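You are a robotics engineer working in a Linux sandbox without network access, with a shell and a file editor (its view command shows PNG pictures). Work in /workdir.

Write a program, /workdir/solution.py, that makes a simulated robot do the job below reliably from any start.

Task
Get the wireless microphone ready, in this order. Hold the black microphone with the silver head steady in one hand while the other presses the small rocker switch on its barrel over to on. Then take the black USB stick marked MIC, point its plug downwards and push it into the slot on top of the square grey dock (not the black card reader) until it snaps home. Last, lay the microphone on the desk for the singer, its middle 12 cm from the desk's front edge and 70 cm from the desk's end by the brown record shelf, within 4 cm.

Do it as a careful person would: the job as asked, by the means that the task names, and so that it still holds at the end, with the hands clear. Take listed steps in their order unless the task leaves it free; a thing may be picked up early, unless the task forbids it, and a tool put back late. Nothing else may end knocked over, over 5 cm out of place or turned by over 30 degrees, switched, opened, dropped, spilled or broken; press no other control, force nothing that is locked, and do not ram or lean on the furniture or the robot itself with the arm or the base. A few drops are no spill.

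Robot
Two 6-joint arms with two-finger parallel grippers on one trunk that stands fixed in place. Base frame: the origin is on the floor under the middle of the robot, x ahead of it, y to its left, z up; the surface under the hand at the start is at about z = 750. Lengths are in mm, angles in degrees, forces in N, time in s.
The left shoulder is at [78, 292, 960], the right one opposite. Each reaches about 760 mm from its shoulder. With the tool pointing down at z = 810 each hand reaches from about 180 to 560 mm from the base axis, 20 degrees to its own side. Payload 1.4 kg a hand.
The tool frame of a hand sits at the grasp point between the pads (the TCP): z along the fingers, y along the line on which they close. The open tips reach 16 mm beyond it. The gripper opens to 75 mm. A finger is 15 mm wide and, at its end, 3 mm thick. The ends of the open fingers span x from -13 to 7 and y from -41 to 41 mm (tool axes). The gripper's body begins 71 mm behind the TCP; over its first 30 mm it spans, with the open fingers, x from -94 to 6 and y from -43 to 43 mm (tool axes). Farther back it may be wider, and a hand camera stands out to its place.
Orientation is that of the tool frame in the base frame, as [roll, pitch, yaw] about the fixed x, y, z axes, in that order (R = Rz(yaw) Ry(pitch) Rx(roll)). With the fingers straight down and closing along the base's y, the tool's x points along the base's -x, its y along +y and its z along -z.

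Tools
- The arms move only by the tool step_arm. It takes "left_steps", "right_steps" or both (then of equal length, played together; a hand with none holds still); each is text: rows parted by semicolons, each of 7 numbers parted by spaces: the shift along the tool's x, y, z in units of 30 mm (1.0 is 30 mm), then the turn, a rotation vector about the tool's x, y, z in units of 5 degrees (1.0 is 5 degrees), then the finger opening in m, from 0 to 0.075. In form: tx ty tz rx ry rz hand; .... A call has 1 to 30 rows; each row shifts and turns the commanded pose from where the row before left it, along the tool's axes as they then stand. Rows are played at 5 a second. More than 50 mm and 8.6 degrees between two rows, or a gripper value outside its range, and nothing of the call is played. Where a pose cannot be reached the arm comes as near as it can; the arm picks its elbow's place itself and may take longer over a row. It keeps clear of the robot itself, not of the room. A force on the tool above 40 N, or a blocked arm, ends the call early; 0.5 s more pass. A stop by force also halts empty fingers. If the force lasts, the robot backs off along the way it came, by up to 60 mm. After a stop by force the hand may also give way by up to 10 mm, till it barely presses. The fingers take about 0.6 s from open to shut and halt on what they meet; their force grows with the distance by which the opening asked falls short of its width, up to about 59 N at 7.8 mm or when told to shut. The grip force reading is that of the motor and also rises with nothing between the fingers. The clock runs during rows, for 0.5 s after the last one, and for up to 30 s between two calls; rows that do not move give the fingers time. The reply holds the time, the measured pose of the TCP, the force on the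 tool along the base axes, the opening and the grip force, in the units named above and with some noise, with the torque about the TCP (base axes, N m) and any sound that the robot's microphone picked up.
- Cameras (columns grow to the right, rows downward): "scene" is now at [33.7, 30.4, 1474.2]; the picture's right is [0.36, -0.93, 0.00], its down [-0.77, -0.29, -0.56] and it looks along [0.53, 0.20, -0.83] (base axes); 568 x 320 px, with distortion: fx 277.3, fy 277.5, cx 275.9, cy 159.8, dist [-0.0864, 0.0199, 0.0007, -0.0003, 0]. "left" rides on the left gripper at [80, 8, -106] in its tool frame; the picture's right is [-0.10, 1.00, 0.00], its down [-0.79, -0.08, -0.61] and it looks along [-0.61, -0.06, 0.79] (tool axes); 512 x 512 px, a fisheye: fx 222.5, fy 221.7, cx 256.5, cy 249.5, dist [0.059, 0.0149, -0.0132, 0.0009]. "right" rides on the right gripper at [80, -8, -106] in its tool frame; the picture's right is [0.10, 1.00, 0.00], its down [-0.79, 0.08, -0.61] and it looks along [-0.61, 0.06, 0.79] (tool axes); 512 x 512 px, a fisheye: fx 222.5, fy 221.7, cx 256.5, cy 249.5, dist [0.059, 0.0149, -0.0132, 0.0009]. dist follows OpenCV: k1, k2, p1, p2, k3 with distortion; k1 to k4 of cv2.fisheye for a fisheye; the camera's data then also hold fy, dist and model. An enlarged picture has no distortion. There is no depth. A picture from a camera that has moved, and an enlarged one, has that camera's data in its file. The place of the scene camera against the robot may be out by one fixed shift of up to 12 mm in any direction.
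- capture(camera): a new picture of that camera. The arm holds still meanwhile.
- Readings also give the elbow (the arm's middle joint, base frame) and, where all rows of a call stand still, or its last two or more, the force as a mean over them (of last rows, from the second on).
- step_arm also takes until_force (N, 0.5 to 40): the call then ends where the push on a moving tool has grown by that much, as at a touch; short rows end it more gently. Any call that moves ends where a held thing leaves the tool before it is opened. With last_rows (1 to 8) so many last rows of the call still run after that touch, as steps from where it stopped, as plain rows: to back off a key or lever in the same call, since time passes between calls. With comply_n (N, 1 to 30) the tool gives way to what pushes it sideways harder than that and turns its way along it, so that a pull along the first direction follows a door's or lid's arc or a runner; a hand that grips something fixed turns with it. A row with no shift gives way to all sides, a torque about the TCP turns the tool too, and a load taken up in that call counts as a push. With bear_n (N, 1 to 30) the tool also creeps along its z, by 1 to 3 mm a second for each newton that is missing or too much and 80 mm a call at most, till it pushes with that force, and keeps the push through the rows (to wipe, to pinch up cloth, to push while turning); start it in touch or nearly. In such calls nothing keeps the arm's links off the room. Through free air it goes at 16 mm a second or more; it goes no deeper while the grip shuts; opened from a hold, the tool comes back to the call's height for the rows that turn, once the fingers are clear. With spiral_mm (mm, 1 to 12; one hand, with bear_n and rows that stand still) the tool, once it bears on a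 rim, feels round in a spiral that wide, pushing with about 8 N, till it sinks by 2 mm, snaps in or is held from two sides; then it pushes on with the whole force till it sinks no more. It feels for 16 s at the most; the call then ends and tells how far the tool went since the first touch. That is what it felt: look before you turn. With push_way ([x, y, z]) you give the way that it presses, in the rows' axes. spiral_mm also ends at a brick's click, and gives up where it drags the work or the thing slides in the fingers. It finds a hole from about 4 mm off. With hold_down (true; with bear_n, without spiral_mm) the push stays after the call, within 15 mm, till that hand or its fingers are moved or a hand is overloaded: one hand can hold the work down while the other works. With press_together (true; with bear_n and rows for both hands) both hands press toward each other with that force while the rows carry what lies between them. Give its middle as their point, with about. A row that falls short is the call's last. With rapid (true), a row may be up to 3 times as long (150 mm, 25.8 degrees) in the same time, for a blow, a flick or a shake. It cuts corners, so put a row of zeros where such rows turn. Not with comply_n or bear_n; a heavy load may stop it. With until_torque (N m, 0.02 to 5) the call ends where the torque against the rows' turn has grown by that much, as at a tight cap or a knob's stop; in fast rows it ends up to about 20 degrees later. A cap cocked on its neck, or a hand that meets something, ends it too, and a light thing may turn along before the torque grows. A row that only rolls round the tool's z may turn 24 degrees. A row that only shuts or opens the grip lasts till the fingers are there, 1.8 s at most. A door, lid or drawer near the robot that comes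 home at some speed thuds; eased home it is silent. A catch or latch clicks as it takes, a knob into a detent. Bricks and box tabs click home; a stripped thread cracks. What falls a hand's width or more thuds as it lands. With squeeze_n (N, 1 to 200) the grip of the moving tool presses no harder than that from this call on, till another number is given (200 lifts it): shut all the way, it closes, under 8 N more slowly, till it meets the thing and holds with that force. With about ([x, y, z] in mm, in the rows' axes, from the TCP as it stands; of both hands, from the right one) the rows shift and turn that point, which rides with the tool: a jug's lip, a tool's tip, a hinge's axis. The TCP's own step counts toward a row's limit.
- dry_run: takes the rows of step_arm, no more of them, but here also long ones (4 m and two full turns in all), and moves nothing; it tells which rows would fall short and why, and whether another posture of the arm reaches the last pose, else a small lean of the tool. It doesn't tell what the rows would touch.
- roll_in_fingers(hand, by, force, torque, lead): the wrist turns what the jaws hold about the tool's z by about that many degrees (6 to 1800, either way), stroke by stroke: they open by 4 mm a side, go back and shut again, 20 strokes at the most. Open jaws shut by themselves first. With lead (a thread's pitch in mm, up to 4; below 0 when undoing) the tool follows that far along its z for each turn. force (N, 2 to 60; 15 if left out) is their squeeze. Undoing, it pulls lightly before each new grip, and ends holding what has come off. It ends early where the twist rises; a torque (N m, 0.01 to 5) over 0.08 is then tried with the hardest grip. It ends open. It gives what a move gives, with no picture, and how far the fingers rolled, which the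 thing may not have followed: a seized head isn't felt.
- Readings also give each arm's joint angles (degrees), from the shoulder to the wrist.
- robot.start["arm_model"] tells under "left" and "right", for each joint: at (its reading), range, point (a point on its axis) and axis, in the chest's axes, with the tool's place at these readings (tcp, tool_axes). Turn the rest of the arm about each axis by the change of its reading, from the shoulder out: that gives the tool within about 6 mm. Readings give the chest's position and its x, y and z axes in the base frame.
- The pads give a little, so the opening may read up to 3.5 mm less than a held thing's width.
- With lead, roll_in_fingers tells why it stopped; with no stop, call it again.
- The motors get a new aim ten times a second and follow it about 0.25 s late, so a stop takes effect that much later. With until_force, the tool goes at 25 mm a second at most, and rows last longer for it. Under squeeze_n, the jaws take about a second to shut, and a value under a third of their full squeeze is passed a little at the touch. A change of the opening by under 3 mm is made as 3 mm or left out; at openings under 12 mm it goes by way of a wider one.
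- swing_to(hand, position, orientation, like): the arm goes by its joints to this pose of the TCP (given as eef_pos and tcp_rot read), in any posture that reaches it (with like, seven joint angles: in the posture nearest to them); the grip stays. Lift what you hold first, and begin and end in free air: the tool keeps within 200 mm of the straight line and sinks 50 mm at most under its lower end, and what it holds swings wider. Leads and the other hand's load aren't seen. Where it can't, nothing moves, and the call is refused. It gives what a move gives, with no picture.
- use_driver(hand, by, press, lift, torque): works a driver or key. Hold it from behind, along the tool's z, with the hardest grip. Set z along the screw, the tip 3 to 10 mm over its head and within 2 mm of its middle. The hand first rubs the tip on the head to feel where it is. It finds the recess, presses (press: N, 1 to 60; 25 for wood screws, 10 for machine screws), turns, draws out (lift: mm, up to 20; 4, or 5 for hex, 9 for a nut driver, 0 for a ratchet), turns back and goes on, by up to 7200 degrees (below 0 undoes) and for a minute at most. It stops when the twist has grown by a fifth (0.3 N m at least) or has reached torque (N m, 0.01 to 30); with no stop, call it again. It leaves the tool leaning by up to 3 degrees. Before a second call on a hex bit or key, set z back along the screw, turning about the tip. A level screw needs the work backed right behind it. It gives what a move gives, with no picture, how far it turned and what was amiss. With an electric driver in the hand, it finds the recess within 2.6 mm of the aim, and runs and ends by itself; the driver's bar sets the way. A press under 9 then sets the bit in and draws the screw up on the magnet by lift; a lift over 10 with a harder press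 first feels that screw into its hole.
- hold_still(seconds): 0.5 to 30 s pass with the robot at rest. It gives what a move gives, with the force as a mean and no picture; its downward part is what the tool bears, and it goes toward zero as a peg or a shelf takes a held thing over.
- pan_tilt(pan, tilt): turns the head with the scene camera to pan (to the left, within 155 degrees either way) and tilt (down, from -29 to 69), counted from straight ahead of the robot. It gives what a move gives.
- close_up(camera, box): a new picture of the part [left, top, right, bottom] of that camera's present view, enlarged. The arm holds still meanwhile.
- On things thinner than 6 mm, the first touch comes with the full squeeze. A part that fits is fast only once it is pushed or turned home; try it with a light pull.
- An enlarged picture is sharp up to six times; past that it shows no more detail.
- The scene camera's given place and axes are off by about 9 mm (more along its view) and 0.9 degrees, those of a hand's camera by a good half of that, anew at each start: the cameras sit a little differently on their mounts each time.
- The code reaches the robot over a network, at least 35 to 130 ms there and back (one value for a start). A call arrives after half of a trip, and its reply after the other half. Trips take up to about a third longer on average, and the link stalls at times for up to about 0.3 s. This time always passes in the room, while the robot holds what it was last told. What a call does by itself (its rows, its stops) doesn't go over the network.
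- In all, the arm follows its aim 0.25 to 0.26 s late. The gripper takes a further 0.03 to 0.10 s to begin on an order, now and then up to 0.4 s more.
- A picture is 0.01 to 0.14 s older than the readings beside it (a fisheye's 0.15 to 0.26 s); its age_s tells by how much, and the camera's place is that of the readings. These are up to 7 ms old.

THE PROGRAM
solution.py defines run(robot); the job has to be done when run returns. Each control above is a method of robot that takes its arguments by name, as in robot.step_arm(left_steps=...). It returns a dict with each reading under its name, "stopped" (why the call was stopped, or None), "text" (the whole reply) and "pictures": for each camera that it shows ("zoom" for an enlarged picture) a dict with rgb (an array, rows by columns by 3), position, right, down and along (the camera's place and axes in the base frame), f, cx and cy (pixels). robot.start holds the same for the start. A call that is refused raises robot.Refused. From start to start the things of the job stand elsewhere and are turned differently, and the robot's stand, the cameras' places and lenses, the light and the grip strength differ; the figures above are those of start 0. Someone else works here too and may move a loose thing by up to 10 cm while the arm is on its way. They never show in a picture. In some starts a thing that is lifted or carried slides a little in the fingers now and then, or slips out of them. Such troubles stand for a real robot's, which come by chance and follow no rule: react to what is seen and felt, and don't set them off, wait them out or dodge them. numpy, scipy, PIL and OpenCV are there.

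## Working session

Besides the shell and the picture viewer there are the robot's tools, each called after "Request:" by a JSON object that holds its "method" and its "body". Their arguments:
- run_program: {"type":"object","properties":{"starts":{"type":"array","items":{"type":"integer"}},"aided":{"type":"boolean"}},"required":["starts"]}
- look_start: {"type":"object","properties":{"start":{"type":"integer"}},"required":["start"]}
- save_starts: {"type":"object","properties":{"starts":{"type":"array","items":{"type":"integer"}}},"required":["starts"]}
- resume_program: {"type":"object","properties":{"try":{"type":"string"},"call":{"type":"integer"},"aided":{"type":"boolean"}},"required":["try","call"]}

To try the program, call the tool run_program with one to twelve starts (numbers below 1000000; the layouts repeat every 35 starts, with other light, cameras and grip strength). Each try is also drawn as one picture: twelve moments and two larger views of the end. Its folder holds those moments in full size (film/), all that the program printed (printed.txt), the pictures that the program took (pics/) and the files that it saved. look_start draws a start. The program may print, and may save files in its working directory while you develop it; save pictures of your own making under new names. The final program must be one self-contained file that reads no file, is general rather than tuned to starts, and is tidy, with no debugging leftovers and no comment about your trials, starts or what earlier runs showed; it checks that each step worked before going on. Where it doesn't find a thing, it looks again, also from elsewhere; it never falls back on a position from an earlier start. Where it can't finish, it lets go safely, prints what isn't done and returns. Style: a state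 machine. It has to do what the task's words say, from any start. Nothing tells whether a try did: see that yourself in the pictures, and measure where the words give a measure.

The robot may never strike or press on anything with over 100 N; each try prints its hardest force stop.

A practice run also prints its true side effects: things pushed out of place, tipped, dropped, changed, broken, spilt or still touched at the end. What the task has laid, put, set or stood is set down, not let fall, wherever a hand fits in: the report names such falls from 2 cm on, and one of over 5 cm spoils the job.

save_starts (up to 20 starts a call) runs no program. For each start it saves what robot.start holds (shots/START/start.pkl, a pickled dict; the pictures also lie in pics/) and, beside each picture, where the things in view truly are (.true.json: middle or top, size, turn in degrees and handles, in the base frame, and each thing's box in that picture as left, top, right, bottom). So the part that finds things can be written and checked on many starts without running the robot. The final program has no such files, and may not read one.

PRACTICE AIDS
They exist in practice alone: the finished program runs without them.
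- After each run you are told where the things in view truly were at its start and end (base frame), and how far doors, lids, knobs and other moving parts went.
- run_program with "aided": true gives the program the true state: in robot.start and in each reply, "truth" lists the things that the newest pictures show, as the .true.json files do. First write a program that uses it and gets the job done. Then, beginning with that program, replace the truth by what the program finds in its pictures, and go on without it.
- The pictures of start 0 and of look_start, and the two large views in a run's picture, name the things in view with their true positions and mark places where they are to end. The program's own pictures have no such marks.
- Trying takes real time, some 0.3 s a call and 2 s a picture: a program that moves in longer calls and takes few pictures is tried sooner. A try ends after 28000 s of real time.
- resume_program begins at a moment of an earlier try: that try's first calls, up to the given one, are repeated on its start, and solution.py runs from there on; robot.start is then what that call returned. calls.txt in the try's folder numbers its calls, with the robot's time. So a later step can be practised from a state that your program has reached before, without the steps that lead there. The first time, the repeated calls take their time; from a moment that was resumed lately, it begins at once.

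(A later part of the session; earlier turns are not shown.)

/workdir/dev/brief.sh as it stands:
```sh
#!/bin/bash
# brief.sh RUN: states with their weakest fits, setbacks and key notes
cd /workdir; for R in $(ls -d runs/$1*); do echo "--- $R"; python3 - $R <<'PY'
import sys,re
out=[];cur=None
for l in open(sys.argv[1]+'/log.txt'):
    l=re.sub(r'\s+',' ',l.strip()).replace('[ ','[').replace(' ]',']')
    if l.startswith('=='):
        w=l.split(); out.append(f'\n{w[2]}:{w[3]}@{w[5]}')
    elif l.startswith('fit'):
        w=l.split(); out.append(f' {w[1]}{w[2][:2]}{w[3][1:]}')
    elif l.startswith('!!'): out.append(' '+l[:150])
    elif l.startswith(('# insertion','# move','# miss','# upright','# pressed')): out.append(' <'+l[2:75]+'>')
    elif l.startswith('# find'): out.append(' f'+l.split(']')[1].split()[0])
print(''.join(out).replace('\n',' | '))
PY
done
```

Request:
{"method": "run_program", "body": {"starts": [150,151,152,153,154,155,156,157,158,159]}}

```text
start 150: the program ran to its end; ended at 444 s after 282 calls; force stops 0; side effects: none; picture: runs/089_start150/film.png
truly, at the start (base frame, mm): wireless microphone middle [522.0, 101.0, 772.0], turned -135.0 degrees; microphone switch middle [516.0, 124.0, 787.0], turned to -10.0 degrees (shut -10.0, open 10.0); usb dock middle [549.0, -119.0, 764.0], turned -49.0 degrees; pitch wheel middle [382.0, -403.0, 790.0], turned to -0.0 degrees (shut -40.0, open 40.0); modulation wheel middle [361.0, -425.0, 790.0], turned to -0.0 degrees (shut 0.0, open 80.0); octave down button middle [425.0, -445.0, 807.0], slid to -0.0 (shut 0.0, open 2.0); volume slider middle [338.0, -447.0, 813.0], slid to 22.0 (shut 0.0, open 44.0); octave up button middle [405.0, -466.0, 807.0], slid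 to -0.0 (shut 0.0, open 2.0); usb stick middle [545.0, -240.0, 754.0], turned -65.0 degrees; midi keyboard power switch middle [382.0, -489.0, 808.0], turned to 10.0 degrees (shut -10.0, open 10.0); usb stick middle [561.0, -351.0, 754.0], turned -73.0 degrees; first octave c key middle [322.0, -477.0, 799.0], turned to -0.0 degrees (shut 0.0, open 3.0); usb stick middle [582.0, -306.0, 754.0], turned -35.0 degrees; usb stick middle [585.0, -259.0, 754.0], turned -57.0 degrees; first octave c sharp key middle [338.0, -508.0, 804.0], turned to -0.0 degrees (shut 0.0, open 3.0); first octave d key middle [305.0, -497.0, 799.0], turned to -0.0 degrees (shut 0.0, open 3.0)
truly, at the end (base frame, mm): wireless microphone middle [363.0, -80.0, 772.0], turned -148.0 degrees; microphone switch middle [361.0, -56.0, 786.0], turned to 10.0 degrees (shut -10.0, open 10.0); usb dock middle [548.0, -114.0, 764.0], turned -50.0 degrees; first octave g key middle [255.0, -547.0, 799.0], turned to -0.0 degrees (shut 0.0, open 3.0); first octave f key middle [272.0, -528.0, 799.0], turned to -0.0 degrees (shut 0.0, open 3.0); first octave a key middle [237.0, -566.0, 799.0], turned to -0.0 degrees (shut 0.0, open 3.0); first octave e key middle [286.0, -515.0, 799.0], turned to -0.0 degrees (shut 0.0, open 3.0); first octave f sharp key middle [289.0, -559.0, 804.0], turned to -0.0 degrees (shut 0.0, open 3.0); first octave g sharp key middle [270.0, -579.0, 804.0], turned to -0.0 degrees (shut 0.0, open 3.0); first octave b key middle [219.0, -584.0, 799.0], turned to -0.0 degrees (shut 0.0, open 3.0); first octave a sharp key middle [251.0, -599.0, 804.0], turned to -0.0 degrees (shut 0.0, open 3.0); first octave d sharp key middle [318.0, -529.0, 804.0], turned to -0.0 degrees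 (shut 0.0, open 3.0); first octave d key middle [305.0, -497.0, 799.0], turned to -0.0 degrees (shut 0.0, open 3.0); second octave c key middle [206.0, -598.0, 799.0], turned to -0.0 degrees (shut 0.0, open 3.0); first octave c sharp key middle [338.0, -508.0, 804.0], turned to -0.0 degrees (shut 0.0, open 3.0); second octave c sharp key middle [222.0, -629.0, 804.0], turned to -0.0 degrees (shut 0.0, open 3.0)
truly, parts that move: microphone switch turns from -10 (shut) to 10 (open) degrees: -10 at the start, -10 to 10 on the way, 10 at the end; pitch wheel turns from -40 (shut) to 40 (open) degrees: -0 at the start, -0 to -0 on the way, -0 at the end; modulation wheel turns from 0 (shut) to 80 (open) degrees: -0 at the start, -0 to -0 on the way, -0 at the end; octave down button slides from 0 (shut) to 2 (open) mm: -0 at the start, -0 to -0 on the way, -0 at the end; volume slider slides from 0 (shut) to 44 (open) mm: 22 at the start, 22 to 22 on the way, 22 at the end; octave up button slides from 0 (shut) to 2 (open) mm: -0 at the start, -0 to -0 on the way, -0 at the end; midi keyboard power switch turns from -10 (shut) to 10 (open) degrees: 10 at the start, 10 to 10 on the way, 10 at the end; first octave c key turns from 0 (shut) to 3 (open) degrees: -0 at the start, -0 to -0 on the way, -0 at the end
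done: switch the microphone on
done: plug the MIC stick into the dock
done: lay the microphone at the singer's place

start 151: the program ran to its end; ended at 469 s after 276 calls; force stops 0; side effects: none; picture: runs/089_start151/film.png
truly, at the start (base frame, mm): wireless microphone middle [487.0, 137.0, 772.0], turned -135.0 degrees; microphone switch middle [481.0, 159.0, 787.0], turned to -10.0 degrees (shut -10.0, open 10.0); usb dock middle [522.0, -14.0, 780.0], turned -130.0 degrees; pitch wheel middle [347.0, -368.0, 790.0], turned to -0.0 degrees (shut -40.0, open 40.0); octave down button middle [390.0, -409.0, 807.0], slid to -0.0 (shut 0.0, open 2.0); modulation wheel middle [326.0, -389.0, 790.0], turned to -0.0 degrees (shut 0.0, open 80.0); octave up button middle [369.0, -431.0, 807.0], slid to -0.0 (shut 0.0, open 2.0); volume slider middle [303.0, -412.0, 813.0], slid to 22.0 (shut 0.0, open 44.0); midi keyboard power switch middle [347.0, -454.0, 808.0], turned to 10.0 degrees (shut -10.0, open 10.0); usb stick middle [526.0, -316.0, 754.0], turned -73.0 degrees; usb stick middle [510.0, -204.0, 754.0], turned -65.0 degrees; first octave c key middle [287.0, -442.0, 799.0], turned to -0.0 degrees (shut 0.0, open 3.0); usb stick middle [546.0, -270.0, 754.0], turned -35.0 degrees; first octave c sharp key middle [302.0, -473.0, 804.0], turned to -0.0 degrees (shut 0.0, open 3.0); usb stick middle [550.0, -224.0, 754.0], turned -57.0 degrees; first octave d key middle [270.0, -462.0, 799.0], turned to -0.0 degrees (shut 0.0, open 3.0)
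truly, at the end (base frame, mm): wireless microphone middle [338.0, -47.0, 772.0], turned -136.0 degrees; microphone switch middle [333.0, -25.0, 787.0], turned to 10.0 degrees (shut -10.0, open 10.0); usb dock middle [499.0, -12.0, 764.0], turned -127.0 degrees; first octave f sharp key middle [253.0, -524.0, 804.0], turned to -0.0 degrees (shut 0.0, open 3.0); first octave g sharp key middle [234.0, -544.0, 804.0], turned to -0.0 degrees (shut 0.0, open 3.0); first octave f key middle [236.0, -493.0, 799.0], turned to -0.0 degrees (shut 0.0, open 3.0); first octave g key middle [220.0, -512.0, 799.0], turned to -0.0 degrees (shut 0.0, open 3.0); first octave d sharp key middle [282.0, -494.0, 804.0], turned to -0.0 degrees (shut 0.0, open 3.0); first octave e key middle [251.0, -480.0, 799.0], turned to -0.0 degrees (shut 0.0, open 3.0); first octave a key middle [202.0, -531.0, 799.0], turned to -0.0 degrees (shut 0.0, open 3.0); first octave a sharp key middle [215.0, -564.0, 804.0], turned to -0.0 degrees (shut 0.0, open 3.0); first octave d key middle [270.0, -462.0, 799.0], turned to -0.0 degrees (shut 0.0, open 3.0); first octave c sharp key middle [302.0, -473.0, 804.0], turned to -0.0 degrees (shut 0.0, open 3.0); first octave b key middle [183.0, -548.0, 799.0], turned to -0.0 degrees (shut 0.0, open 3.0); first octave c key middle [287.0, -442.0, 799.0], turned to -0.0 degrees (shut 0.0, open 3.0); volume slider middle [303.0, -412.0, 813.0], slid to 22.0 (shut 0.0, open 44.0)
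truly, parts that move: microphone switch turns from -10 (shut) to 10 (open) degrees: -10 at the start, -10 to 10 on the way, 10 at the end; pitch wheel turns from -40 (shut) to 40 (open) degrees: -0 at the start, -0 to -0 on the way, -0 at the end; octave down button slides from 0 (shut) to 2 (open) mm: -0 at the start, -0 to -0 on the way, -0 at the end; modulation wheel turns from 0 (shut) to 80 (open) degrees: -0 at the start, -0 to -0 on the way, -0 at the end; octave up button slides from 0 (shut) to 2 (open) mm: -0 at the start, -0 to -0 on the way, -0 at the end; volume slider slides from 0 (shut) to 44 (open) mm: 22 at the start, 22 to 22 on the way, 22 at the end; midi keyboard power switch turns from -10 (shut) to 10 (open) degrees: 10 at the start, 10 to 10 on the way, 10 at the end; first octave c key turns from 0 (shut) to 3 (open) degrees: -0 at the start, -0 to -0 on the way, -0 at the end
done: switch the microphone on
done: plug the MIC stick into the dock
done: lay the microphone at the singer's place

start 152: the program ran to its end; ended at 669 s after 430 calls; force stops 0; side effects: none; picture: runs/089_start152/film.png
truly, at the start (base frame, mm): wireless microphone middle [487.0, 137.0, 772.0], turned -135.0 degrees; microphone switch middle [481.0, 159.0, 787.0], turned to -10.0 degrees (shut -10.0, open 10.0); usb dock middle [545.0, -43.0, 764.0], turned -39.0 degrees; pitch wheel middle [347.0, -368.0, 790.0], turned to -0.0 degrees (shut -40.0, open 40.0); octave down button middle [390.0, -409.0, 807.0], slid to -0.0 (shut 0.0, open 2.0); modulation wheel middle [326.0, -389.0, 790.0], turned to -0.0 degrees (shut 0.0, open 80.0); octave up button middle [369.0, -431.0, 807.0], slid to -0.0 (shut 0.0, open 2.0);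 volume slider middle [303.0, -412.0, 813.0], slid to 22.0 (shut 0.0, open 44.0); midi keyboard power switch middle [347.0, -454.0, 808.0], turned to 10.0 degrees (shut -10.0, open 10.0); usb stick middle [526.0, -316.0, 754.0], turned -73.0 degrees; first octave c key middle [287.0, -442.0, 799.0], turned to -0.0 degrees (shut 0.0, open 3.0); usb stick middle [510.0, -204.0, 754.0], turned -65.0 degrees; usb stick middle [546.0, -270.0, 754.0], turned -35.0 degrees; first octave c sharp key middle [302.0, -473.0, 804.0], turned to -0.0 degrees (shut 0.0, open 3.0); usb stick middle [550.0, -224.0, 754.0], turned -57.0 degrees; first octave d key middle [270.0, -462.0, 799.0], turned to -0.0 degrees (shut 0.0, open 3.0)
truly, at the end (base frame, mm): wireless microphone middle [337.0, -45.0, 772.0], turned -10.0 degrees; microphone switch middle [328.0, -23.0, 787.0], turned to 10.0 degrees (shut -10.0, open 10.0); usb dock middle [538.0, -46.0, 764.0], turned -39.0 degrees; first octave f sharp key middle [253.0, -524.0, 804.0], turned to -0.0 degrees (shut 0.0, open 3.0); first octave g sharp key middle [234.0, -544.0, 804.0], turned to -0.0 degrees (shut 0.0, open 3.0); first octave g key middle [220.0, -512.0, 799.0], turned to -0.0 degrees (shut 0.0, open 3.0); first octave a sharp key middle [215.0, -564.0, 804.0], turned to -0.0 degrees (shut 0.0, open 3.0); first octave f key middle [236.0, -493.0, 799.0], turned to -0.0 degrees (shut 0.0, open 3.0); first octave a key middle [202.0, -531.0, 799.0], turned to -0.0 degrees (shut 0.0, open 3.0); first octave d sharp key middle [282.0, -494.0, 804.0], turned to -0.0 degrees (shut 0.0, open 3.0); first octave e key middle [251.0, -480.0, 799.0], turned to -0.0 degrees (shut 0.0, open 3.0); first octave b key middle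 [183.0, -548.0, 799.0], turned to -0.0 degrees (shut 0.0, open 3.0); first octave d key middle [270.0, -462.0, 799.0], turned to -0.0 degrees (shut 0.0, open 3.0); first octave c sharp key middle [302.0, -473.0, 804.0], turned to -0.0 degrees (shut 0.0, open 3.0); second octave c key middle [171.0, -563.0, 799.0], turned to -0.0 degrees (shut 0.0, open 3.0); second octave c sharp key middle [186.0, -594.0, 804.0], turned to -0.0 degrees (shut 0.0, open 3.0)
truly, parts that move: microphone switch turns from -10 (shut) to 10 (open) degrees: -10 at the start, -10 to 10 on the way, 10 at the end; pitch wheel turns from -40 (shut) to 40 (open) degrees: -0 at the start, -0 to -0 on the way, -0 at the end; octave down button slides from 0 (shut) to 2 (open) mm: -0 at the start, -0 to -0 on the way, -0 at the end; modulation wheel turns from 0 (shut) to 80 (open) degrees: -0 at the start, -0 to -0 on the way, -0 at the end; octave up button slides from 0 (shut) to 2 (open) mm: -0 at the start, -0 to -0 on the way, -0 at the end; volume slider slides from 0 (shut) to 44 (open) mm: 22 at the start, 22 to 22 on the way, 22 at the end; midi keyboard power switch turns from -10 (shut) to 10 (open) degrees: 10 at the start, 10 to 10 on the way, 10 at the end; first octave c key turns from 0 (shut) to 3 (open) degrees: -0 at the start, -0 to -0 on the way, -0 at the end
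take_mic: a move fell short: stopped in row 6 (left hand): the held thing left the tool; the commanded pose is now the measured one
press_switch: the switch has not gone over
done: switch the microphone on
done: plug the MIC stick into the dock
done: lay the microphone at the singer's place

start 153: the program ran to its end; ended at 391 s after 219 calls; force stops 0; side effects: none; picture: runs/089_start153/film.png
truly, at the start (base frame, mm): wireless microphone middle [522.0, 30.0, 772.0], turned -135.0 degrees; usb dock middle [593.0, -175.0, 766.0], turned 63.0 degrees; microphone receiver middle [410.0, -85.0, 754.0], turned -135.0 degrees; pitch wheel middle [382.0, -474.0, 790.0], turned to -0.0 degrees (shut -40.0, open 40.0); usb stick middle [545.0, -310.0, 754.0], turned -65.0 degrees; modulation wheel middle [361.0, -495.0, 790.0], turned to -0.0 degrees (shut 0.0, open 80.0); volume slider middle [338.0, -518.0, 813.0], slid to 22.0 (shut 0.0, open 44.0); octave down button middle [425.0, -515.0, 807.0], slid to -0.0 (shut 0.0, open 2.0); usb stick middle [585.0, -330.0, 754.0], turned -57.0 degrees; first octave c key middle [322.0, -548.0, 799.0], turned to -0.0 degrees (shut 0.0, open 3.0); octave up button middle [405.0, -537.0, 807.0], slid to -0.0 (shut 0.0, open 2.0); card reader middle [622.0, -56.0, 763.0], turned -135.0 degrees
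truly, at the end (base frame, mm): wireless microphone middle [372.0, -146.0, 772.0], turned -137.0 degrees; microphone switch middle [367.0, -123.0, 787.0], turned to 10.0 degrees (shut -10.0, open 10.0); usb dock middle [592.0, -170.0, 766.0], turned 64.0 degrees; desk front top [138.0, -421.0, 750.0], turned -135.0 degrees; volume slider middle [338.0, -518.0, 813.0], slid to 22.0 (shut 0.0, open 44.0); first octave d key middle [305.0, -568.0, 799.0], turned to -0.0 degrees (shut 0.0, open 3.0); first octave e key middle [286.0, -586.0, 799.0], turned to -0.0 degrees (shut 0.0, open 3.0); first octave c key middle [322.0, -548.0, 799.0], turned to -0.0 degrees (shut 0.0, open 3.0); first octave f key middle [272.0, -599.0, 799.0], turned to -0.0 degrees (shut 0.0, open 3.0); first octave g key middle [255.0, -618.0, 799.0], turned to -0.0 degrees (shut 0.0, open 3.0); first octave d sharp key middle [318.0, -600.0, 804.0], turned to -0.0 degrees (shut 0.0, open 3.0); first octave c sharp key middle [338.0, -579.0, 804.0], turned to -0.0 degrees (shut 0.0, open 3.0); first octave f sharp key middle [289.0, -630.0, 804.0], turned to -0.0 degrees (shut 0.0, open 3.0); first octave a key middle [237.0, -637.0, 799.0], turned to -0.0 degrees (shut 0.0, open 3.0); modulation wheel middle [361.0, -495.0, 790.0], turned to -0.0 degrees (shut 0.0, open 80.0); first octave g sharp key middle [270.0, -650.0, 804.0], turned to -0.0 degrees (shut 0.0, open 3.0)
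truly, parts that move: pitch wheel turns from -40 (shut) to 40 (open) degrees: -0 at the start, -0 to -0 on the way, -0 at the end; modulation wheel turns from 0 (shut) to 80 (open) degrees: -0 at the start, -0 to -0 on the way, -0 at the end; volume slider slides from 0 (shut) to 44 (open) mm: 22 at the start, 22 to 22 on the way, 22 at the end; octave down button slides from 0 (shut) to 2 (open) mm: -0 at the start, -0 to -0 on the way, -0 at the end; first octave c key turns from 0 (shut) to 3 (open) degrees: -0 at the start, -0 to -0 on the way, -0 at the end; octave up button slides from 0 (shut) to 2 (open) mm: -0 at the start, -0 to -0 on the way, -0 at the end; first octave d key turns from 0 (shut) to 3 (open) degrees: -0 at the start, -0 to -0 on the way, -0 at the end; first octave e key turns from 0 (shut) to 3 (open) degrees: -0 at the start, -0 to -0 on the way, -0 at the end
done: switch the microphone on
done: plug the MIC stick into the dock
done: lay the microphone at the singer's place

start 154: the program ran to its end; ended at 416 s after 252 calls; force stops 0; side effects: none; picture: runs/089_start154/film.png
truly, at the start (base frame, mm): wireless microphone middle [487.0, 66.0, 772.0], turned -135.0 degrees; usb dock middle [554.0, -121.0, 764.0], turned -4.0 degrees; microphone receiver middle [375.0, -49.0, 754.0], turned -135.0 degrees; usb stick middle [510.0, -275.0, 754.0], turned -65.0 degrees; pitch wheel middle [347.0, -438.0, 790.0], turned to -0.0 degrees (shut -40.0, open 40.0); modulation wheel middle [326.0, -460.0, 790.0], turned to -0.0 degrees (shut 0.0, open 80.0); volume slider middle [303.0, -482.0, 813.0], slid to 22.0 (shut 0.0, open 44.0); card reader middle [587.0, -21.0, 763.0], turned -135.0 degrees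; usb stick middle [550.0, -295.0, 754.0], turned -57.0 degrees
truly, at the end (base frame, mm): wireless microphone middle [329.0, -130.0, 772.0], turned -135.0 degrees; microphone switch middle [324.0, -107.0, 788.0], turned to 10.0 degrees (shut -10.0, open 10.0); usb dock middle [552.0, -125.0, 764.0], turned -6.0 degrees; volume slider middle [303.0, -482.0, 813.0], slid to 22.0 (shut 0.0, open 44.0); first octave d key middle [270.0, -532.0, 799.0], turned to -0.0 degrees (shut 0.0, open 3.0); first octave e key middle [251.0, -550.0, 799.0], turned to -0.0 degrees (shut 0.0, open 3.0); first octave c key middle [287.0, -513.0, 799.0], turned to -0.0 degrees (shut 0.0, open 3.0); first octave f key middle [236.0, -563.0, 799.0], turned to -0.0 degrees (shut 0.0, open 3.0); first octave d sharp key middle [282.0, -564.0, 804.0], turned to -0.0 degrees (shut 0.0, open 3.0); first octave c sharp key middle [302.0, -544.0, 804.0], turned to -0.0 degrees (shut 0.0, open 3.0); first octave g key middle [220.0, -583.0, 799.0], turned to -0.0 degrees (shut 0.0, open 3.0); first octave f sharp key middle [253.0, -595.0, 804.0], turned to -0.0 degrees (shut 0.0, open 3.0); midi keyboard power switch middle [347.0, -525.0, 808.0], turned to 10.0 degrees (shut -10.0, open 10.0); first octave g sharp key middle [234.0, -615.0, 804.0], turned to -0.0 degrees (shut 0.0, open 3.0); first octave a key middle [202.0, -601.0, 799.0], turned to -0.0 degrees (shut 0.0, open 3.0); modulation wheel middle [326.0, -460.0, 790.0], turned to -0.0 degrees (shut 0.0, open 80.0)
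truly, parts that move: pitch wheel turns from -40 (shut) to 40 (open) degrees: -0 at the start, -0 to -0 on the way, -0 at the end; modulation wheel turns from 0 (shut) to 80 (open) degrees: -0 at the start, -0 to -0 on the way, -0 at the end; volume slider slides from 0 (shut) to 44 (open) mm: 22 at the start, 22 to 22 on the way, 22 at the end; first octave d key turns from 0 (shut) to 3 (open) degrees: -0 at the start, -0 to -0 on the way, -0 at the end; first octave e key turns from 0 (shut) to 3 (open) degrees: -0 at the start, -0 to -0 on the way, -0 at the end; first octave c key turns from 0 (shut) to 3 (open) degrees: -0 at the start, -0 to -0 on the way, -0 at the end; first octave f key turns from 0 (shut) to 3 (open) degrees: -0 at the start, -0 to -0 on the way, -0 at the end; first octave d sharp key turns from 0 (shut) to 3 (open) degrees: -0 at the start, -0 to -0 on the way, -0 at the end
done: switch the microphone on
done: plug the MIC stick into the dock
done: lay the microphone at the singer's place

start 155: the program ran to its end; ended at 281 s after 166 calls; force stops 0; side effects: none; picture: runs/089_start155/film.png
truly, at the start (base frame, mm): wireless microphone middle [522.0, 101.0, 772.0], turned -135.0 degrees; microphone switch middle [516.0, 124.0, 787.0], turned to -10.0 degrees (shut -10.0, open 10.0); usb dock middle [604.0, -103.0, 766.0], turned 90.0 degrees; pitch wheel middle [382.0, -403.0, 790.0], turned to -0.0 degrees (shut -40.0, open 40.0); modulation wheel middle [361.0, -425.0, 790.0], turned to -0.0 degrees (shut 0.0, open 80.0); octave down button middle [425.0, -445.0, 807.0], slid to -0.0 (shut 0.0, open 2.0); volume slider middle [338.0, -447.0, 813.0], slid to 22.0 (shut 0.0, open 44.0); octave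 up button middle [405.0, -466.0, 807.0], slid to -0.0 (shut 0.0, open 2.0); usb stick middle [545.0, -240.0, 754.0], turned -65.0 degrees; midi keyboard power switch middle [382.0, -489.0, 808.0], turned to 10.0 degrees (shut -10.0, open 10.0); first octave c key middle [322.0, -477.0, 799.0], turned to -0.0 degrees (shut 0.0, open 3.0); usb stick middle [561.0, -351.0, 754.0], turned -73.0 degrees; usb stick middle [582.0, -306.0, 754.0], turned -35.0 degrees; usb stick middle [585.0, -259.0, 754.0], turned -57.0 degrees; first octave c sharp key middle [338.0, -508.0, 804.0], turned to -0.0 degrees (shut 0.0, open 3.0); first octave d key middle [305.0, -497.0, 799.0], turned to -0.0 degrees (shut 0.0, open 3.0)
truly, at the end (base frame, mm): wireless microphone middle [370.0, -81.0, 772.0], turned -136.0 degrees; microphone switch middle [365.0, -58.0, 787.0], turned to 10.0 degrees (shut -10.0, open 10.0); usb dock middle [611.0, -107.0, 766.0], turned 87.0 degrees; first octave f key middle [272.0, -528.0, 799.0], turned to -0.0 degrees (shut 0.0, open 3.0); first octave g key middle [255.0, -547.0, 799.0], turned to -0.0 degrees (shut 0.0, open 3.0); first octave e key middle [286.0, -515.0, 799.0], turned to -0.0 degrees (shut 0.0, open 3.0); first octave a key middle [237.0, -566.0, 799.0], turned to -0.0 degrees (shut 0.0, open 3.0); first octave f sharp key middle [289.0, -559.0, 804.0], turned to -0.0 degrees (shut 0.0, open 3.0); first octave g sharp key middle [270.0, -579.0, 804.0], turned to -0.0 degrees (shut 0.0, open 3.0); first octave d key middle [305.0, -497.0, 799.0], turned to -0.0 degrees (shut 0.0, open 3.0); first octave d sharp key middle [318.0, -529.0, 804.0], turned to -0.0 degrees (shut 0.0, open 3.0); first octave b key middle [219.0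, -584.0, 799.0], turned to -0.0 degrees (shut 0.0, open 3.0); first octave a sharp key middle [251.0, -599.0, 804.0], turned to -0.0 degrees (shut 0.0, open 3.0); volume slider middle [338.0, -447.0, 813.0], slid to 22.0 (shut 0.0, open 44.0); first octave c key middle [322.0, -477.0, 799.0], turned to -0.0 degrees (shut 0.0, open 3.0); first octave c sharp key middle [338.0, -508.0, 804.0], turned to -0.0 degrees (shut 0.0, open 3.0)
truly, parts that move: microphone switch turns from -10 (shut) to 10 (open) degrees: -10 at the start, -10 to 10 on the way, 10 at the end; pitch wheel turns from -40 (shut) to 40 (open) degrees: -0 at the start, -0 to -0 on the way, -0 at the end; modulation wheel turns from 0 (shut) to 80 (open) degrees: -0 at the start, -0 to -0 on the way, -0 at the end; octave down button slides from 0 (shut) to 2 (open) mm: -0 at the start, -0 to -0 on the way, -0 at the end; volume slider slides from 0 (shut) to 44 (open) mm: 22 at the start, 22 to 22 on the way, 22 at the end; octave up button slides from 0 (shut) to 2 (open) mm: -0 at the start, -0 to -0 on the way, -0 at the end; midi keyboard power switch turns from -10 (shut) to 10 (open) degrees: 10 at the start, 10 to 10 on the way, 10 at the end; first octave c key turns from 0 (shut) to 3 (open) degrees: -0 at the start, -0 to -0 on the way, -0 at the end
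done: switch the microphone on
done: plug the MIC stick into the dock
done: lay the microphone at the singer's place

start 156: the program ran to its end; ended at 570 s after 341 calls; force stops 0; side effects: none; picture: runs/089_start156/film.png
truly, at the start (base frame, mm): wireless microphone middle [557.0, 137.0, 772.0], turned -135.0 degrees; microphone switch middle [552.0, 159.0, 787.0], turned to -10.0 degrees (shut -10.0, open 10.0); usb dock middle [620.0, -54.0, 764.0], turned -90.0 degrees; desk front top [173.0, -315.0, 750.0], turned -135.0 degrees; pitch wheel middle [417.0, -368.0, 790.0], turned to -0.0 degrees (shut -40.0, open 40.0); modulation wheel middle [396.0, -389.0, 790.0], turned to -0.0 degrees (shut 0.0, open 80.0); volume slider middle [374.0, -412.0, 813.0], slid to 22.0 (shut 0.0, open 44.0); octave down button middle [461.0, -409.0, 807.0], slid to -0.0 (shut 0.0, open 2.0); octave up button middle [440.0, -431.0, 807.0], slid to -0.0 (shut 0.0, open 2.0); first octave c key middle [358.0, -442.0, 799.0], turned to -0.0 degrees (shut 0.0, open 3.0); midi keyboard power switch middle [418.0, -454.0, 808.0], turned to 10.0 degrees (shut -10.0, open 10.0); first octave d key middle [341.0, -462.0, 799.0], turned to -0.0 degrees (shut 0.0, open 3.0); first octave c sharp key middle [373.0, -473.0, 804.0], turned to -0.0 degrees (shut 0.0, open 3.0); first octave e key middle [322.0, -480.0, 799.0], turned to -0.0 degrees (shut 0.0, open 3.0); first octave d sharp key middle [353.0, -494.0, 804.0], turned to -0.0 degrees (shut 0.0, open 3.0); first octave f key middle [307.0, -493.0, 799.0], turned to -0.0 degrees (shut 0.0, open 3.0)
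truly, at the end (base frame, mm): wireless microphone middle [424.0, -28.0, 772.0], turned -136.0 degrees; microphone switch middle [419.0, -5.0, 787.0], turned to 10.0 degrees (shut -10.0, open 10.0); usb dock middle [644.0, -59.0, 764.0], turned -84.0 degrees; desk front top [173.0, -315.0, 750.0], turned -135.0 degrees; first octave a key middle [273.0, -531.0, 799.0], turned to -0.0 degrees (shut 0.0, open 3.0); first octave b key middle [254.0, -548.0, 799.0], turned to -0.0 degrees (shut 0.0, open 3.0); first octave g key middle [291.0, -512.0, 799.0], turned to -0.0 degrees (shut 0.0, open 3.0); second octave c key middle [242.0, -563.0, 799.0], turned to -0.0 degrees (shut 0.0, open 3.0); first octave a sharp key middle [286.0, -564.0, 804.0], turned to -0.0 degrees (shut 0.0, open 3.0); first octave g sharp key middle [305.0, -544.0, 804.0], turned to -0.0 degrees (shut 0.0, open 3.0); first octave f key middle [307.0, -493.0, 799.0], turned to -0.0 degrees (shut 0.0, open 3.0); second octave d key middle [224.0, -583.0, 799.0], turned to -0.0 degrees (shut 0.0, open 3.0); first octave f sharp key middle [324.0, -524.0, 804.0], turned to -0.0 degrees (shut 0.0, open 3.0); second octave c sharp key middle [257.0, -594.0, 804.0], turned to -0.0 degrees (shut 0.0, open 3.0); first octave e key middle [322.0, -480.0, 799.0], turned to -0.0 degrees (shut 0.0, open 3.0); second octave e key middle [205.0, -601.0, 799.0], turned to -0.0 degrees (shut 0.0, open 3.0)
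truly, parts that move: microphone switch turns from -10 (shut) to 10 (open) degrees: -10 at the start, -10 to 10 on the way, 10 at the end; pitch wheel turns from -40 (shut) to 40 (open) degrees: -0 at the start, -0 to -0 on the way, -0 at the end; modulation wheel turns from 0 (shut) to 80 (open) degrees: -0 at the start, -0 to -0 on the way, -0 at the end; volume slider slides from 0 (shut) to 44 (open) mm: 22 at the start, 22 to 22 on the way, 22 at the end; octave down button slides from 0 (shut) to 2 (open) mm: -0 at the start, -0 to -0 on the way, -0 at the end; octave up button slides from 0 (shut) to 2 (open) mm: -0 at the start, -0 to -0 on the way, -0 at the end; first octave c key turns from 0 (shut) to 3 (open) degrees: -0 at the start, -0 to -0 on the way, -0 at the end; midi keyboard power switch turns from -10 (shut) to 10 (open) degrees: 10 at the start, 10 to 10 on the way, 10 at the end
enter_slot: the right arm cannot reach that far
done: switch the microphone on
done: plug the MIC stick into the dock
done: lay the microphone at the singer's place

start 157: the program ran to its end; ended at 429 s after 250 calls; force stops 0; side effects: none; picture: runs/089_start157/film.png
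truly, at the start (base frame, mm): wireless microphone middle [522.0, 101.0, 772.0], turned -135.0 degrees; microphone switch middle [516.0, 124.0, 787.0], turned to -10.0 degrees (shut -10.0, open 10.0); usb dock middle [599.0, -108.0, 767.0], turned 18.0 degrees; pitch wheel middle [382.0, -403.0, 790.0], turned to -0.0 degrees (shut -40.0, open 40.0); modulation wheel middle [361.0, -425.0, 790.0], turned to -0.0 degrees (shut 0.0, open 80.0); octave down button middle [425.0, -445.0, 807.0], slid to -0.0 (shut 0.0, open 2.0); volume slider middle [338.0, -447.0, 813.0], slid to 22.0 (shut 0.0, open 44.0); octave up button middle [405.0, -466.0, 807.0], slid to -0.0 (shut 0.0, open 2.0); usb stick middle [545.0, -240.0, 754.0], turned -65.0 degrees; midi keyboard power switch middle [382.0, -489.0, 808.0], turned to 10.0 degrees (shut -10.0, open 10.0); first octave c key middle [322.0, -477.0, 799.0], turned to -0.0 degrees (shut 0.0, open 3.0); usb stick middle [561.0, -351.0, 754.0], turned -73.0 degrees; usb stick middle [582.0, -306.0, 754.0], turned -35.0 degrees; usb stick middle [585.0, -259.0, 754.0], turned -57.0 degrees; first octave c sharp key middle [338.0, -508.0, 804.0], turned to -0.0 degrees (shut 0.0, open 3.0); first octave d key middle [305.0, -497.0, 799.0], turned to -0.0 degrees (shut 0.0, open 3.0)
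truly, at the end (base frame, mm): wireless microphone middle [361.0, -83.0, 772.0], turned -129.0 degrees; microphone switch middle [353.0, -61.0, 787.0], turned to 10.0 degrees (shut -10.0, open 10.0); usb dock middle [610.0, -109.0, 766.0], turned 26.0 degrees; first octave f key middle [272.0, -528.0, 799.0], turned to -0.0 degrees (shut 0.0, open 3.0); first octave g key middle [255.0, -547.0, 799.0], turned to -0.0 degrees (shut 0.0, open 3.0); first octave e key middle [286.0, -515.0, 799.0], turned to -0.0 degrees (shut 0.0, open 3.0); first octave a key middle [237.0, -566.0, 799.0], turned to -0.0 degrees (shut 0.0, open 3.0); first octave f sharp key middle [289.0, -559.0, 804.0], turned to -0.0 degrees (shut 0.0, open 3.0); first octave g sharp key middle [270.0, -579.0, 804.0], turned to -0.0 degrees (shut 0.0, open 3.0); first octave d key middle [305.0, -497.0, 799.0], turned to -0.0 degrees (shut 0.0, open 3.0); first octave b key middle [219.0, -584.0, 799.0], turned to -0.0 degrees (shut 0.0, open 3.0); first octave d sharp key middle [318.0, -529.0, 804.0], turned to -0.0 degrees (shut 0.0, open 3.0); first octave a sharp key middle [251.0, -599.0, 804.0], turned to -0.0 degrees (shut 0.0, open 3.0); volume slider middle [338.0, -447.0, 813.0], slid to 22.0 (shut 0.0, open 44.0); second octave c key middle [206.0, -598.0, 799.0], turned to -0.0 degrees (shut 0.0, open 3.0); first octave c key middle [322.0, -477.0, 799.0], turned to -0.0 degrees (shut 0.0, open 3.0)
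truly, parts that move: microphone switch turns from -10 (shut) to 10 (open) degrees: -10 at the start, -10 to 10 on the way, 10 at the end; pitch wheel turns from -40 (shut) to 40 (open) degrees: -0 at the start, -0 to -0 on the way, -0 at the end; modulation wheel turns from 0 (shut) to 80 (open) degrees: -0 at the start, -0 to -0 on the way, -0 at the end; octave down button slides from 0 (shut) to 2 (open) mm: -0 at the start, -0 to -0 on the way, -0 at the end; volume slider slides from 0 (shut) to 44 (open) mm: 22 at the start, 22 to 22 on the way, 22 at the end; octave up button slides from 0 (shut) to 2 (open) mm: -0 at the start, -0 to -0 on the way, -0 at the end; midi keyboard power switch turns from -10 (shut) to 10 (open) degrees: 10 at the start, 10 to 10 on the way, 10 at the end; first octave c key turns from 0 (shut) to 3 (open) degrees: -0 at the start, -0 to -0 on the way, -0 at the end
done: switch the microphone on
done: plug the MIC stick into the dock
done: lay the microphone at the singer's place

start 158: the program ran to its end; ended at 1012 s after 680 calls; force stops 0; side effects: none; picture: runs/089_start158/film.png
truly, at the start (base frame, mm): wireless microphone middle [557.0, 137.0, 772.0], turned -135.0 degrees; microphone switch middle [552.0, 159.0, 787.0], turned to -10.0 degrees (shut -10.0, open 10.0); usb dock middle [605.0, -49.0, 764.0], turned -61.0 degrees; desk front top [173.0, -315.0, 750.0], turned -135.0 degrees; pitch wheel middle [417.0, -368.0, 790.0], turned to -0.0 degrees (shut -40.0, open 40.0); modulation wheel middle [396.0, -389.0, 790.0], turned to -0.0 degrees (shut 0.0, open 80.0); volume slider middle [374.0, -412.0, 813.0], slid to 22.0 (shut 0.0, open 44.0); octave down button middle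 [461.0, -409.0, 807.0], slid to -0.0 (shut 0.0, open 2.0); octave up button middle [440.0, -431.0, 807.0], slid to -0.0 (shut 0.0, open 2.0); first octave c key middle [358.0, -442.0, 799.0], turned to -0.0 degrees (shut 0.0, open 3.0); midi keyboard power switch middle [418.0, -454.0, 808.0], turned to 10.0 degrees (shut -10.0, open 10.0); first octave d key middle [341.0, -462.0, 799.0], turned to -0.0 degrees (shut 0.0, open 3.0); first octave c sharp key middle [373.0, -473.0, 804.0], turned to -0.0 degrees (shut 0.0, open 3.0); first octave e key middle [322.0, -480.0, 799.0], turned to -0.0 degrees (shut 0.0, open 3.0); first octave d sharp key middle [353.0, -494.0, 804.0], turned to -0.0 degrees (shut 0.0, open 3.0); first octave f key middle [307.0, -493.0, 799.0], turned to -0.0 degrees (shut 0.0, open 3.0)
truly, at the end (base frame, mm): wireless microphone middle [401.0, -55.0, 772.0], turned -137.0 degrees; microphone switch middle [396.0, -33.0, 787.0], turned to 10.0 degrees (shut -10.0, open 10.0); usb dock middle [607.0, -52.0, 764.0], turned -61.0 degrees; desk front top [173.0, -315.0, 750.0], turned -135.0 degrees; first octave b key middle [254.0, -548.0, 799.0], turned to -0.0 degrees (shut 0.0, open 3.0); first octave a key middle [273.0, -531.0, 799.0], turned to -0.0 degrees (shut 0.0, open 3.0); second octave c key middle [242.0, -563.0, 799.0], turned to -0.0 degrees (shut 0.0, open 3.0); first octave g key middle [291.0, -512.0, 799.0], turned to -0.0 degrees (shut 0.0, open 3.0); first octave a sharp key middle [286.0, -564.0, 804.0], turned to -0.0 degrees (shut 0.0, open 3.0); first octave g sharp key middle [305.0, -544.0, 804.0], turned to -0.0 degrees (shut 0.0, open 3.0); first octave f key middle [307.0, -493.0, 799.0], turned to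 -0.0 degrees (shut 0.0, open 3.0); second octave d key middle [224.0, -583.0, 799.0], turned to -0.0 degrees (shut 0.0, open 3.0); second octave c sharp key middle [257.0, -594.0, 804.0], turned to -0.0 degrees (shut 0.0, open 3.0); first octave f sharp key middle [324.0, -524.0, 804.0], turned to -0.0 degrees (shut 0.0, open 3.0); first octave e key middle [322.0, -480.0, 799.0], turned to -0.0 degrees (shut 0.0, open 3.0); second octave e key middle [205.0, -601.0, 799.0], turned to -0.0 degrees (shut 0.0, open 3.0)
truly, parts that move: microphone switch turns from -10 (shut) to 10 (open) degrees: -10 at the start, -10 to 10 on the way, 10 at the end; pitch wheel turns from -40 (shut) to 40 (open) degrees: -0 at the start, -0 to -0 on the way, -0 at the end; modulation wheel turns from 0 (shut) to 80 (open) degrees: -0 at the start, -0 to -0 on the way, -0 at the end; volume slider slides from 0 (shut) to 44 (open) mm: 22 at the start, 22 to 22 on the way, 22 at the end; octave down button slides from 0 (shut) to 2 (open) mm: -0 at the start, -0 to -0 on the way, -0 at the end; octave up button slides from 0 (shut) to 2 (open) mm: -0 at the start, -0 to -0 on the way, -0 at the end; first octave c key turns from 0 (shut) to 3 (open) degrees: -0 at the start, -0 to -0 on the way, -0 at the end; midi keyboard power switch turns from -10 (shut) to 10 (open) degrees: 10 at the start, 10 to 10 on the way, 10 at the end
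press_switch: the switch has not gone over
press_switch: the switch has not gone over
press_switch: the switch has not gone over
done: switch the microphone on
done: plug the MIC stick into the dock
done: lay the microphone at the singer's place

start 159: the program ran to its end; ended at 381 s after 225 calls; force stops 0; side effects: none; picture: runs/089_start159/film.png
truly, at the start (base frame, mm): wireless microphone middle [522.0, 172.0, 772.0], turned -135.0 degrees; microphone switch middle [516.0, 195.0, 787.0], turned to -10.0 degrees (shut -10.0, open 10.0); usb dock middle [574.0, -12.0, 766.0], turned 177.0 degrees; pitch wheel middle [382.0, -332.0, 790.0], turned to -0.0 degrees (shut -40.0, open 40.0); octave down button middle [425.0, -374.0, 807.0], slid to -0.0 (shut 0.0, open 2.0); modulation wheel middle [361.0, -354.0, 790.0], turned to -0.0 degrees (shut 0.0, open 80.0); volume slider middle [338.0, -376.0, 813.0], slid to 22.0 (shut 0.0, open 44.0); octave up button middle [405.0, -396.0, 807.0], slid to -0.0 (shut 0.0, open 2.0); midi keyboard power switch middle [382.0, -419.0, 808.0], turned to 10.0 degrees (shut -10.0, open 10.0); first octave c key middle [322.0, -407.0, 799.0], turned to -0.0 degrees (shut 0.0, open 3.0); first octave c sharp key middle [338.0, -438.0, 804.0], turned to -0.0 degrees (shut 0.0, open 3.0); first octave d key middle [305.0, -426.0, 799.0], turned to -0.0 degrees (shut 0.0, open 3.0); first octave d sharp key middle [318.0, -458.0, 804.0], turned to -0.0 degrees (shut 0.0, open 3.0); first octave e key middle [286.0, -444.0, 799.0], turned to -0.0 degrees (shut 0.0, open 3.0); usb stick middle [561.0, -280.0, 754.0], turned -73.0 degrees; first octave f key middle [272.0, -457.0, 799.0], turned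 to -0.0 degrees (shut 0.0, open 3.0)
truly, at the end (base frame, mm): wireless microphone middle [370.0, -12.0, 772.0], turned -152.0 degrees; microphone switch middle [369.0, 12.0, 786.0], turned to 10.0 degrees (shut -10.0, open 10.0); usb dock middle [572.0, -16.0, 766.0], turned 177.0 degrees; first octave a sharp key middle [251.0, -528.0, 804.0], turned to -0.0 degrees (shut 0.0, open 3.0); first octave g sharp key middle [270.0, -508.0, 804.0], turned to -0.0 degrees (shut 0.0, open 3.0); first octave b key middle [219.0, -513.0, 799.0], turned to -0.0 degrees (shut 0.0, open 3.0); first octave a key middle [237.0, -495.0, 799.0], turned to -0.0 degrees (shut 0.0, open 3.0); second octave c sharp key middle [222.0, -559.0, 804.0], turned to -0.0 degrees (shut 0.0, open 3.0); second octave c key middle [206.0, -528.0, 799.0], turned to -0.0 degrees (shut 0.0, open 3.0); first octave g key middle [255.0, -477.0, 799.0], turned to -0.0 degrees (shut 0.0, open 3.0); first octave f sharp key middle [289.0, -489.0, 804.0], turned to -0.0 degrees (shut 0.0, open 3.0); second octave d key middle [189.0, -548.0, 799.0], turned to -0.0 degrees (shut 0.0, open 3.0); second octave d sharp key middle [202.0, -579.0, 804.0], turned to -0.0 degrees (shut 0.0, open 3.0); first octave f key middle [272.0, -457.0, 799.0], turned to -0.0 degrees (shut 0.0, open 3.0); second octave e key middle [170.0, -566.0, 799.0], turned to -0.0 degrees (shut 0.0, open 3.0); first octave e key middle [286.0, -444.0, 799.0], turned to -0.0 degrees (shut 0.0, open 3.0)
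truly, parts that move: microphone switch turns from -10 (shut) to 10 (open) degrees: -10 at the start, -10 to 10 on the way, 10 at the end; pitch wheel turns from -40 (shut) to 40 (open) degrees: -0 at the start, -0 to -0 on the way, -0 at the end; octave down button slides from 0 (shut) to 2 (open) mm: -0 at the start, -0 to -0 on the way, -0 at the end; modulation wheel turns from 0 (shut) to 80 (open) degrees: -0 at the start, -0 to -0 on the way, -0 at the end; volume slider slides from 0 (shut) to 44 (open) mm: 22 at the start, 22 to 22 on the way, 22 at the end; octave up button slides from 0 (shut) to 2 (open) mm: -0 at the start, -0 to -0 on the way, -0 at the end; midi keyboard power switch turns from -10 (shut) to 10 (open) degrees: 10 at the start, 10 to 10 on the way, 10 at the end; first octave c key turns from 0 (shut) to 3 (open) degrees: -0 at the start, -0 to -0 on the way, -0 at the end
done: switch the microphone on
done: plug the MIC stick into the dock
done: lay the microphone at the singer's place
```

```bash
cd /workdir; dev/brief.sh 089_start158; dev/brief.sh 089_start156; cat dev/presses.py; grep -h "# coloured" runs/089*/log.txt | awk '{print $3, $(NF-5), $NF}' | head -0; grep -c lay_back runs/089*/log.txt
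```

```text
--- runs/089_start158
 | 0:clear_hands@0 | 1:survey@5 f0.92 f0.98 f0.91 | 2:gauge_cameras@14 0ot.96 1ot.00 | 3:take_mic@22 2mi.98 3mi.96 | 4:offer_mic@35 4mi.91 5mi.90 6of.90 7on.54 | 5:press_switch@43 8mi.93 9of.85 10on.45 11mi.88 12of.79 13on.49 14mi.95 15of.78 16on.47 | 6:press_switch@66 17mi.95 18of.77 19on.47 20mi.92 21of.71 22on.45 23mi.94 24of.74 25on.43 | 7:press_switch@88 26mi.93 27of.76 28on.46 29mi.92 30of.64 31on.46 32mi.94 33of.72 34on.49 | 8:press_switch@109 35mi.93 36of.73 37on.43 38mi.91 39of.72 40on.39 41mi.93 42of.81 43on.44 !! press_switch: the switch has not gone over | 9:recover@130 | 10:survey@143 f0.87 f0.97 f0.92 | 11:gauge_cameras@149 | 12:take_mic@149 44mi.98 45mi.95 | 13:offer_mic@162 46mi.89 47mi.90 48of.88 49on.61 | 14:press_switch@170 50mi.93 51of.77 52on.46 53mi.90 54of.88 55on.56 56mi.94 57of.81 58on.51 | 15:press_switch@190 59mi.95 60of.79 61on.45 62mi.91 63of.86 64on.53 65mi.94 66of.77 67on.50 | 16:press_switch@210 68mi.95 69of.82 70on.51 71mi.92 72of.82 73on.43 74mi.93 75of.80 76on.51 | 17:press_switch@233 77mi.93 78of.83 79on.48 80mi.91 81of.86 82on.46 83mi.94 84of.80 85on.45 !! press_switch: the switch has not gone over | 18:recover@254 | 19:survey@267 f0.88 f0.97 f0.92 | 20:gauge_cameras@273 | 21:take_mic@273 86mi.98 87mi.97 | 22:offer_mic@288 88mi.92 89mi.93 90of.89 91on.46 | 23:press_switch@296 92mi.91 93of.81 94on.50 95mi.88 96of.72 97on.33 98mi.95 99of.77 100on.45 | 24:press_switch@317 101mi.95 102of.82 103on.41 104mi.93 105of.77 106on.78 107mi.97 108of.78 109on.49 | 25:press_switch@337 110mi.97 111of.72 112on.45 113mi.94 114of.79 115on.48 116mi.96 117of.76 118on.49 | 26:press_switch@360 119mi.95 120of.75 121on.53 122mi.93 123of.71 124on.46 125mi.95 126of.75 127on.55 !! press_switch: the switch has not gone over | 27:recover@382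 | 28:survey@395 f0.89 f0.98 f0.92 | 29:gauge_cameras@401 | 30:take_mic@401 128mi.98 129mi.96 | 31:offer_mic@415 130mi.94 131mi.91 132of.90 133on.54 | 32:press_switch@423 134mi.91 135of.83 136on.47 137mi.90 138of.92 139on.42 140mi.96 141of.72 142on.52 | 33:press_switch@444 143mi.95 144of.84 145on.56 146mi.93 147of.88 148on.49 149mi.94 150of.74 151on.54 | 34:press_switch@466 152mi.94 153of.85 154on.49 155mi.91 156of.81 157on.40 158mi.94 159of.86 160on.50 | 35:press_switch@487 161mi.91 162of.80 163on.50 164mi.89 165of.83 166on.46 167mi.93 168of.62 169on.84 | 36:return_mic@505 | 37:survey@518 f0.88 f0.97 f0.92 | 38:take_stick@524 <insertion 10.867499776931801 180 55 room 2.7721105573050444> <move stick 15.429630276640953 left (array([-39.2, 8. , 0.]), array([0. , > 170st.92 171st.94 | 39:survey@549 f0.88 f0.98 f0.92 | 40:take_stick@555 <insertion 10.90028847838677 180 55 room 17.171150345195382> 172st.91 173st.92 | 41:hand_over@570 174st.96 175st.97 176st.97 177ot.91 178st.92 179ot.95 180st.92 181ot.97 | 42:aim_stick@598 182st.91 183do.90 184do.82 185st.90 | 43:enter_slot@609 186st.92 187do.85 188do.84 189do.84 190do.79 191do.76 | 44:straighten@627 192do.98 <upright [-0.2 -0.3 -10.]> | 45:push_home@633 193do.97 | 46:restore_dock@641 | 47:leave_stick@641 | 48:survey@645 f0.85 | 49:check_place@652 <miss [-172.9 -183.1 -0.]> | 50:take_mic@652 194mi.98 195mi.90 | 51:lay_mic@667 | 52:survey@676 f0.93 | 53:check_place@680 <miss [-2.9 3.4 -0.]>
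--- runs/089_start156
 | 0:clear_hands@0 | 1:survey@5 f0.85 f0.96 f0.0 f0.94 | 2:gauge_cameras@15 0ot.00 1ot.99 | 3:take_mic@23 2mi.97 3mi.84 | 4:offer_mic@38 4mi.85 5mi.84 6of.94 7on.54 | 5:press_switch@46 8mi.87 9of.88 10on.47 11mi.81 12of.87 13on.55 14mi.91 15of.64 16on.87 | 6:return_mic@68 | 7:survey@80 f0.86 f0.97 f0.94 | 8:take_stick@86 <insertion 9.430638237239458 180 55 room 2.2221173373256975> <move stick 15.318933359263742 left (array([-33.3, 11.2, 0.]), array([0. ,> 17st.90 18st.90 | 9:survey@110 f0.84 f0.96 f0.95 | 10:take_stick@116 <insertion 9.483288279180215 180 55 room 18.232745800072934> 19st.92 20st.92 | 11:hand_over@127 21st.96 22st.97 23st.97 24ot.90 25st.97 26ot.92 27st.98 28ot.91 | 12:aim_stick@154 29st.99 30do.96 31do.88 32st.99 | 13:enter_slot@165 33st.99 34do.87 35do.82 36do.85 37do.87 38do.87 39do.87 40do.85 41do.85 42do.85 | 14:withdraw_plug@194 43do.88 | 15:enter_slot@198 44st.00 45do.84 46do.85 47do.86 48do.86 49do.87 50do.87 51do.87 | 16:withdraw_plug@221 52do.89 | 17:aim_stick@225 53st.92 54do.98 55do.88 56st.89 | 18:enter_slot@236 57st.99 58do.85 59do.81 60do.85 61do.83 62do.89 !! enter_slot: the right arm cannot reach that far | 19:recover@253 | 20:survey@256 f0.91 | 21:aim_stick@260 63st.96 64do.91 65do.90 66st.99 | 22:enter_slot@271 67st.00 68do.85 69do.82 70do.79 71do.79 72do.78 73do.79 | 23:straighten@291 74do.96 <upright [-0.1 0.1 -10.3]> | 24:push_home@297 75do.96 | 25:restore_dock@305 | 26:leave_stick@305 | 27:survey@309 f0.84 | 28:check_place@316 <miss [-144.5 -170.8 -0.]> | 29:take_mic@316 76mi.97 77mi.85 | 30:lay_mic@328 | 31:survey@337 f0.93 | 32:check_place@341 <miss [-0.9 -1. -0.]>
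import sys,glob,re
for run in sys.argv[1:]:
  for R in sorted(glob.glob(f'/workdir/runs/{run}*')):
    try: text=open(R+'/log.txt').read()
    except: continue
    for block in text.split('== snap')[1:]:
        if block.split()[1]!='press_switch': continue
        offs=re.findall(r'fit \d+ off (\S+) (\[.*?\])',block); p=re.search(r'# pressed (\(.*?\))',block); tip=re.search(r'# tip (.*)',block)
        ons=re.findall(r'fit \d+ on (\S+)',block)
        print(R.split('/')[-1].replace('_start','/'),' '.join(re.sub(r'\s+',' ',a+b) for a,b in offs[:2]),'tip',tip and re.sub(r'\s+',' ',tip[1]),p and p[1],'click' if 'click' in block else '-',offs[-1][0] if offs else '',ons[-1] if ons else '')
runs/089_start150/log.txt:0
runs/089_start151/log.txt:0
runs/089_start152/log.txt:0
runs/089_start153/log.txt:0
runs/089_start154/log.txt:0
runs/089_start155/log.txt:0
runs/089_start156/log.txt:0
runs/089_start157/log.txt:0
runs/089_start158/log.txt:0
runs/089_start159/log.txt:0
```

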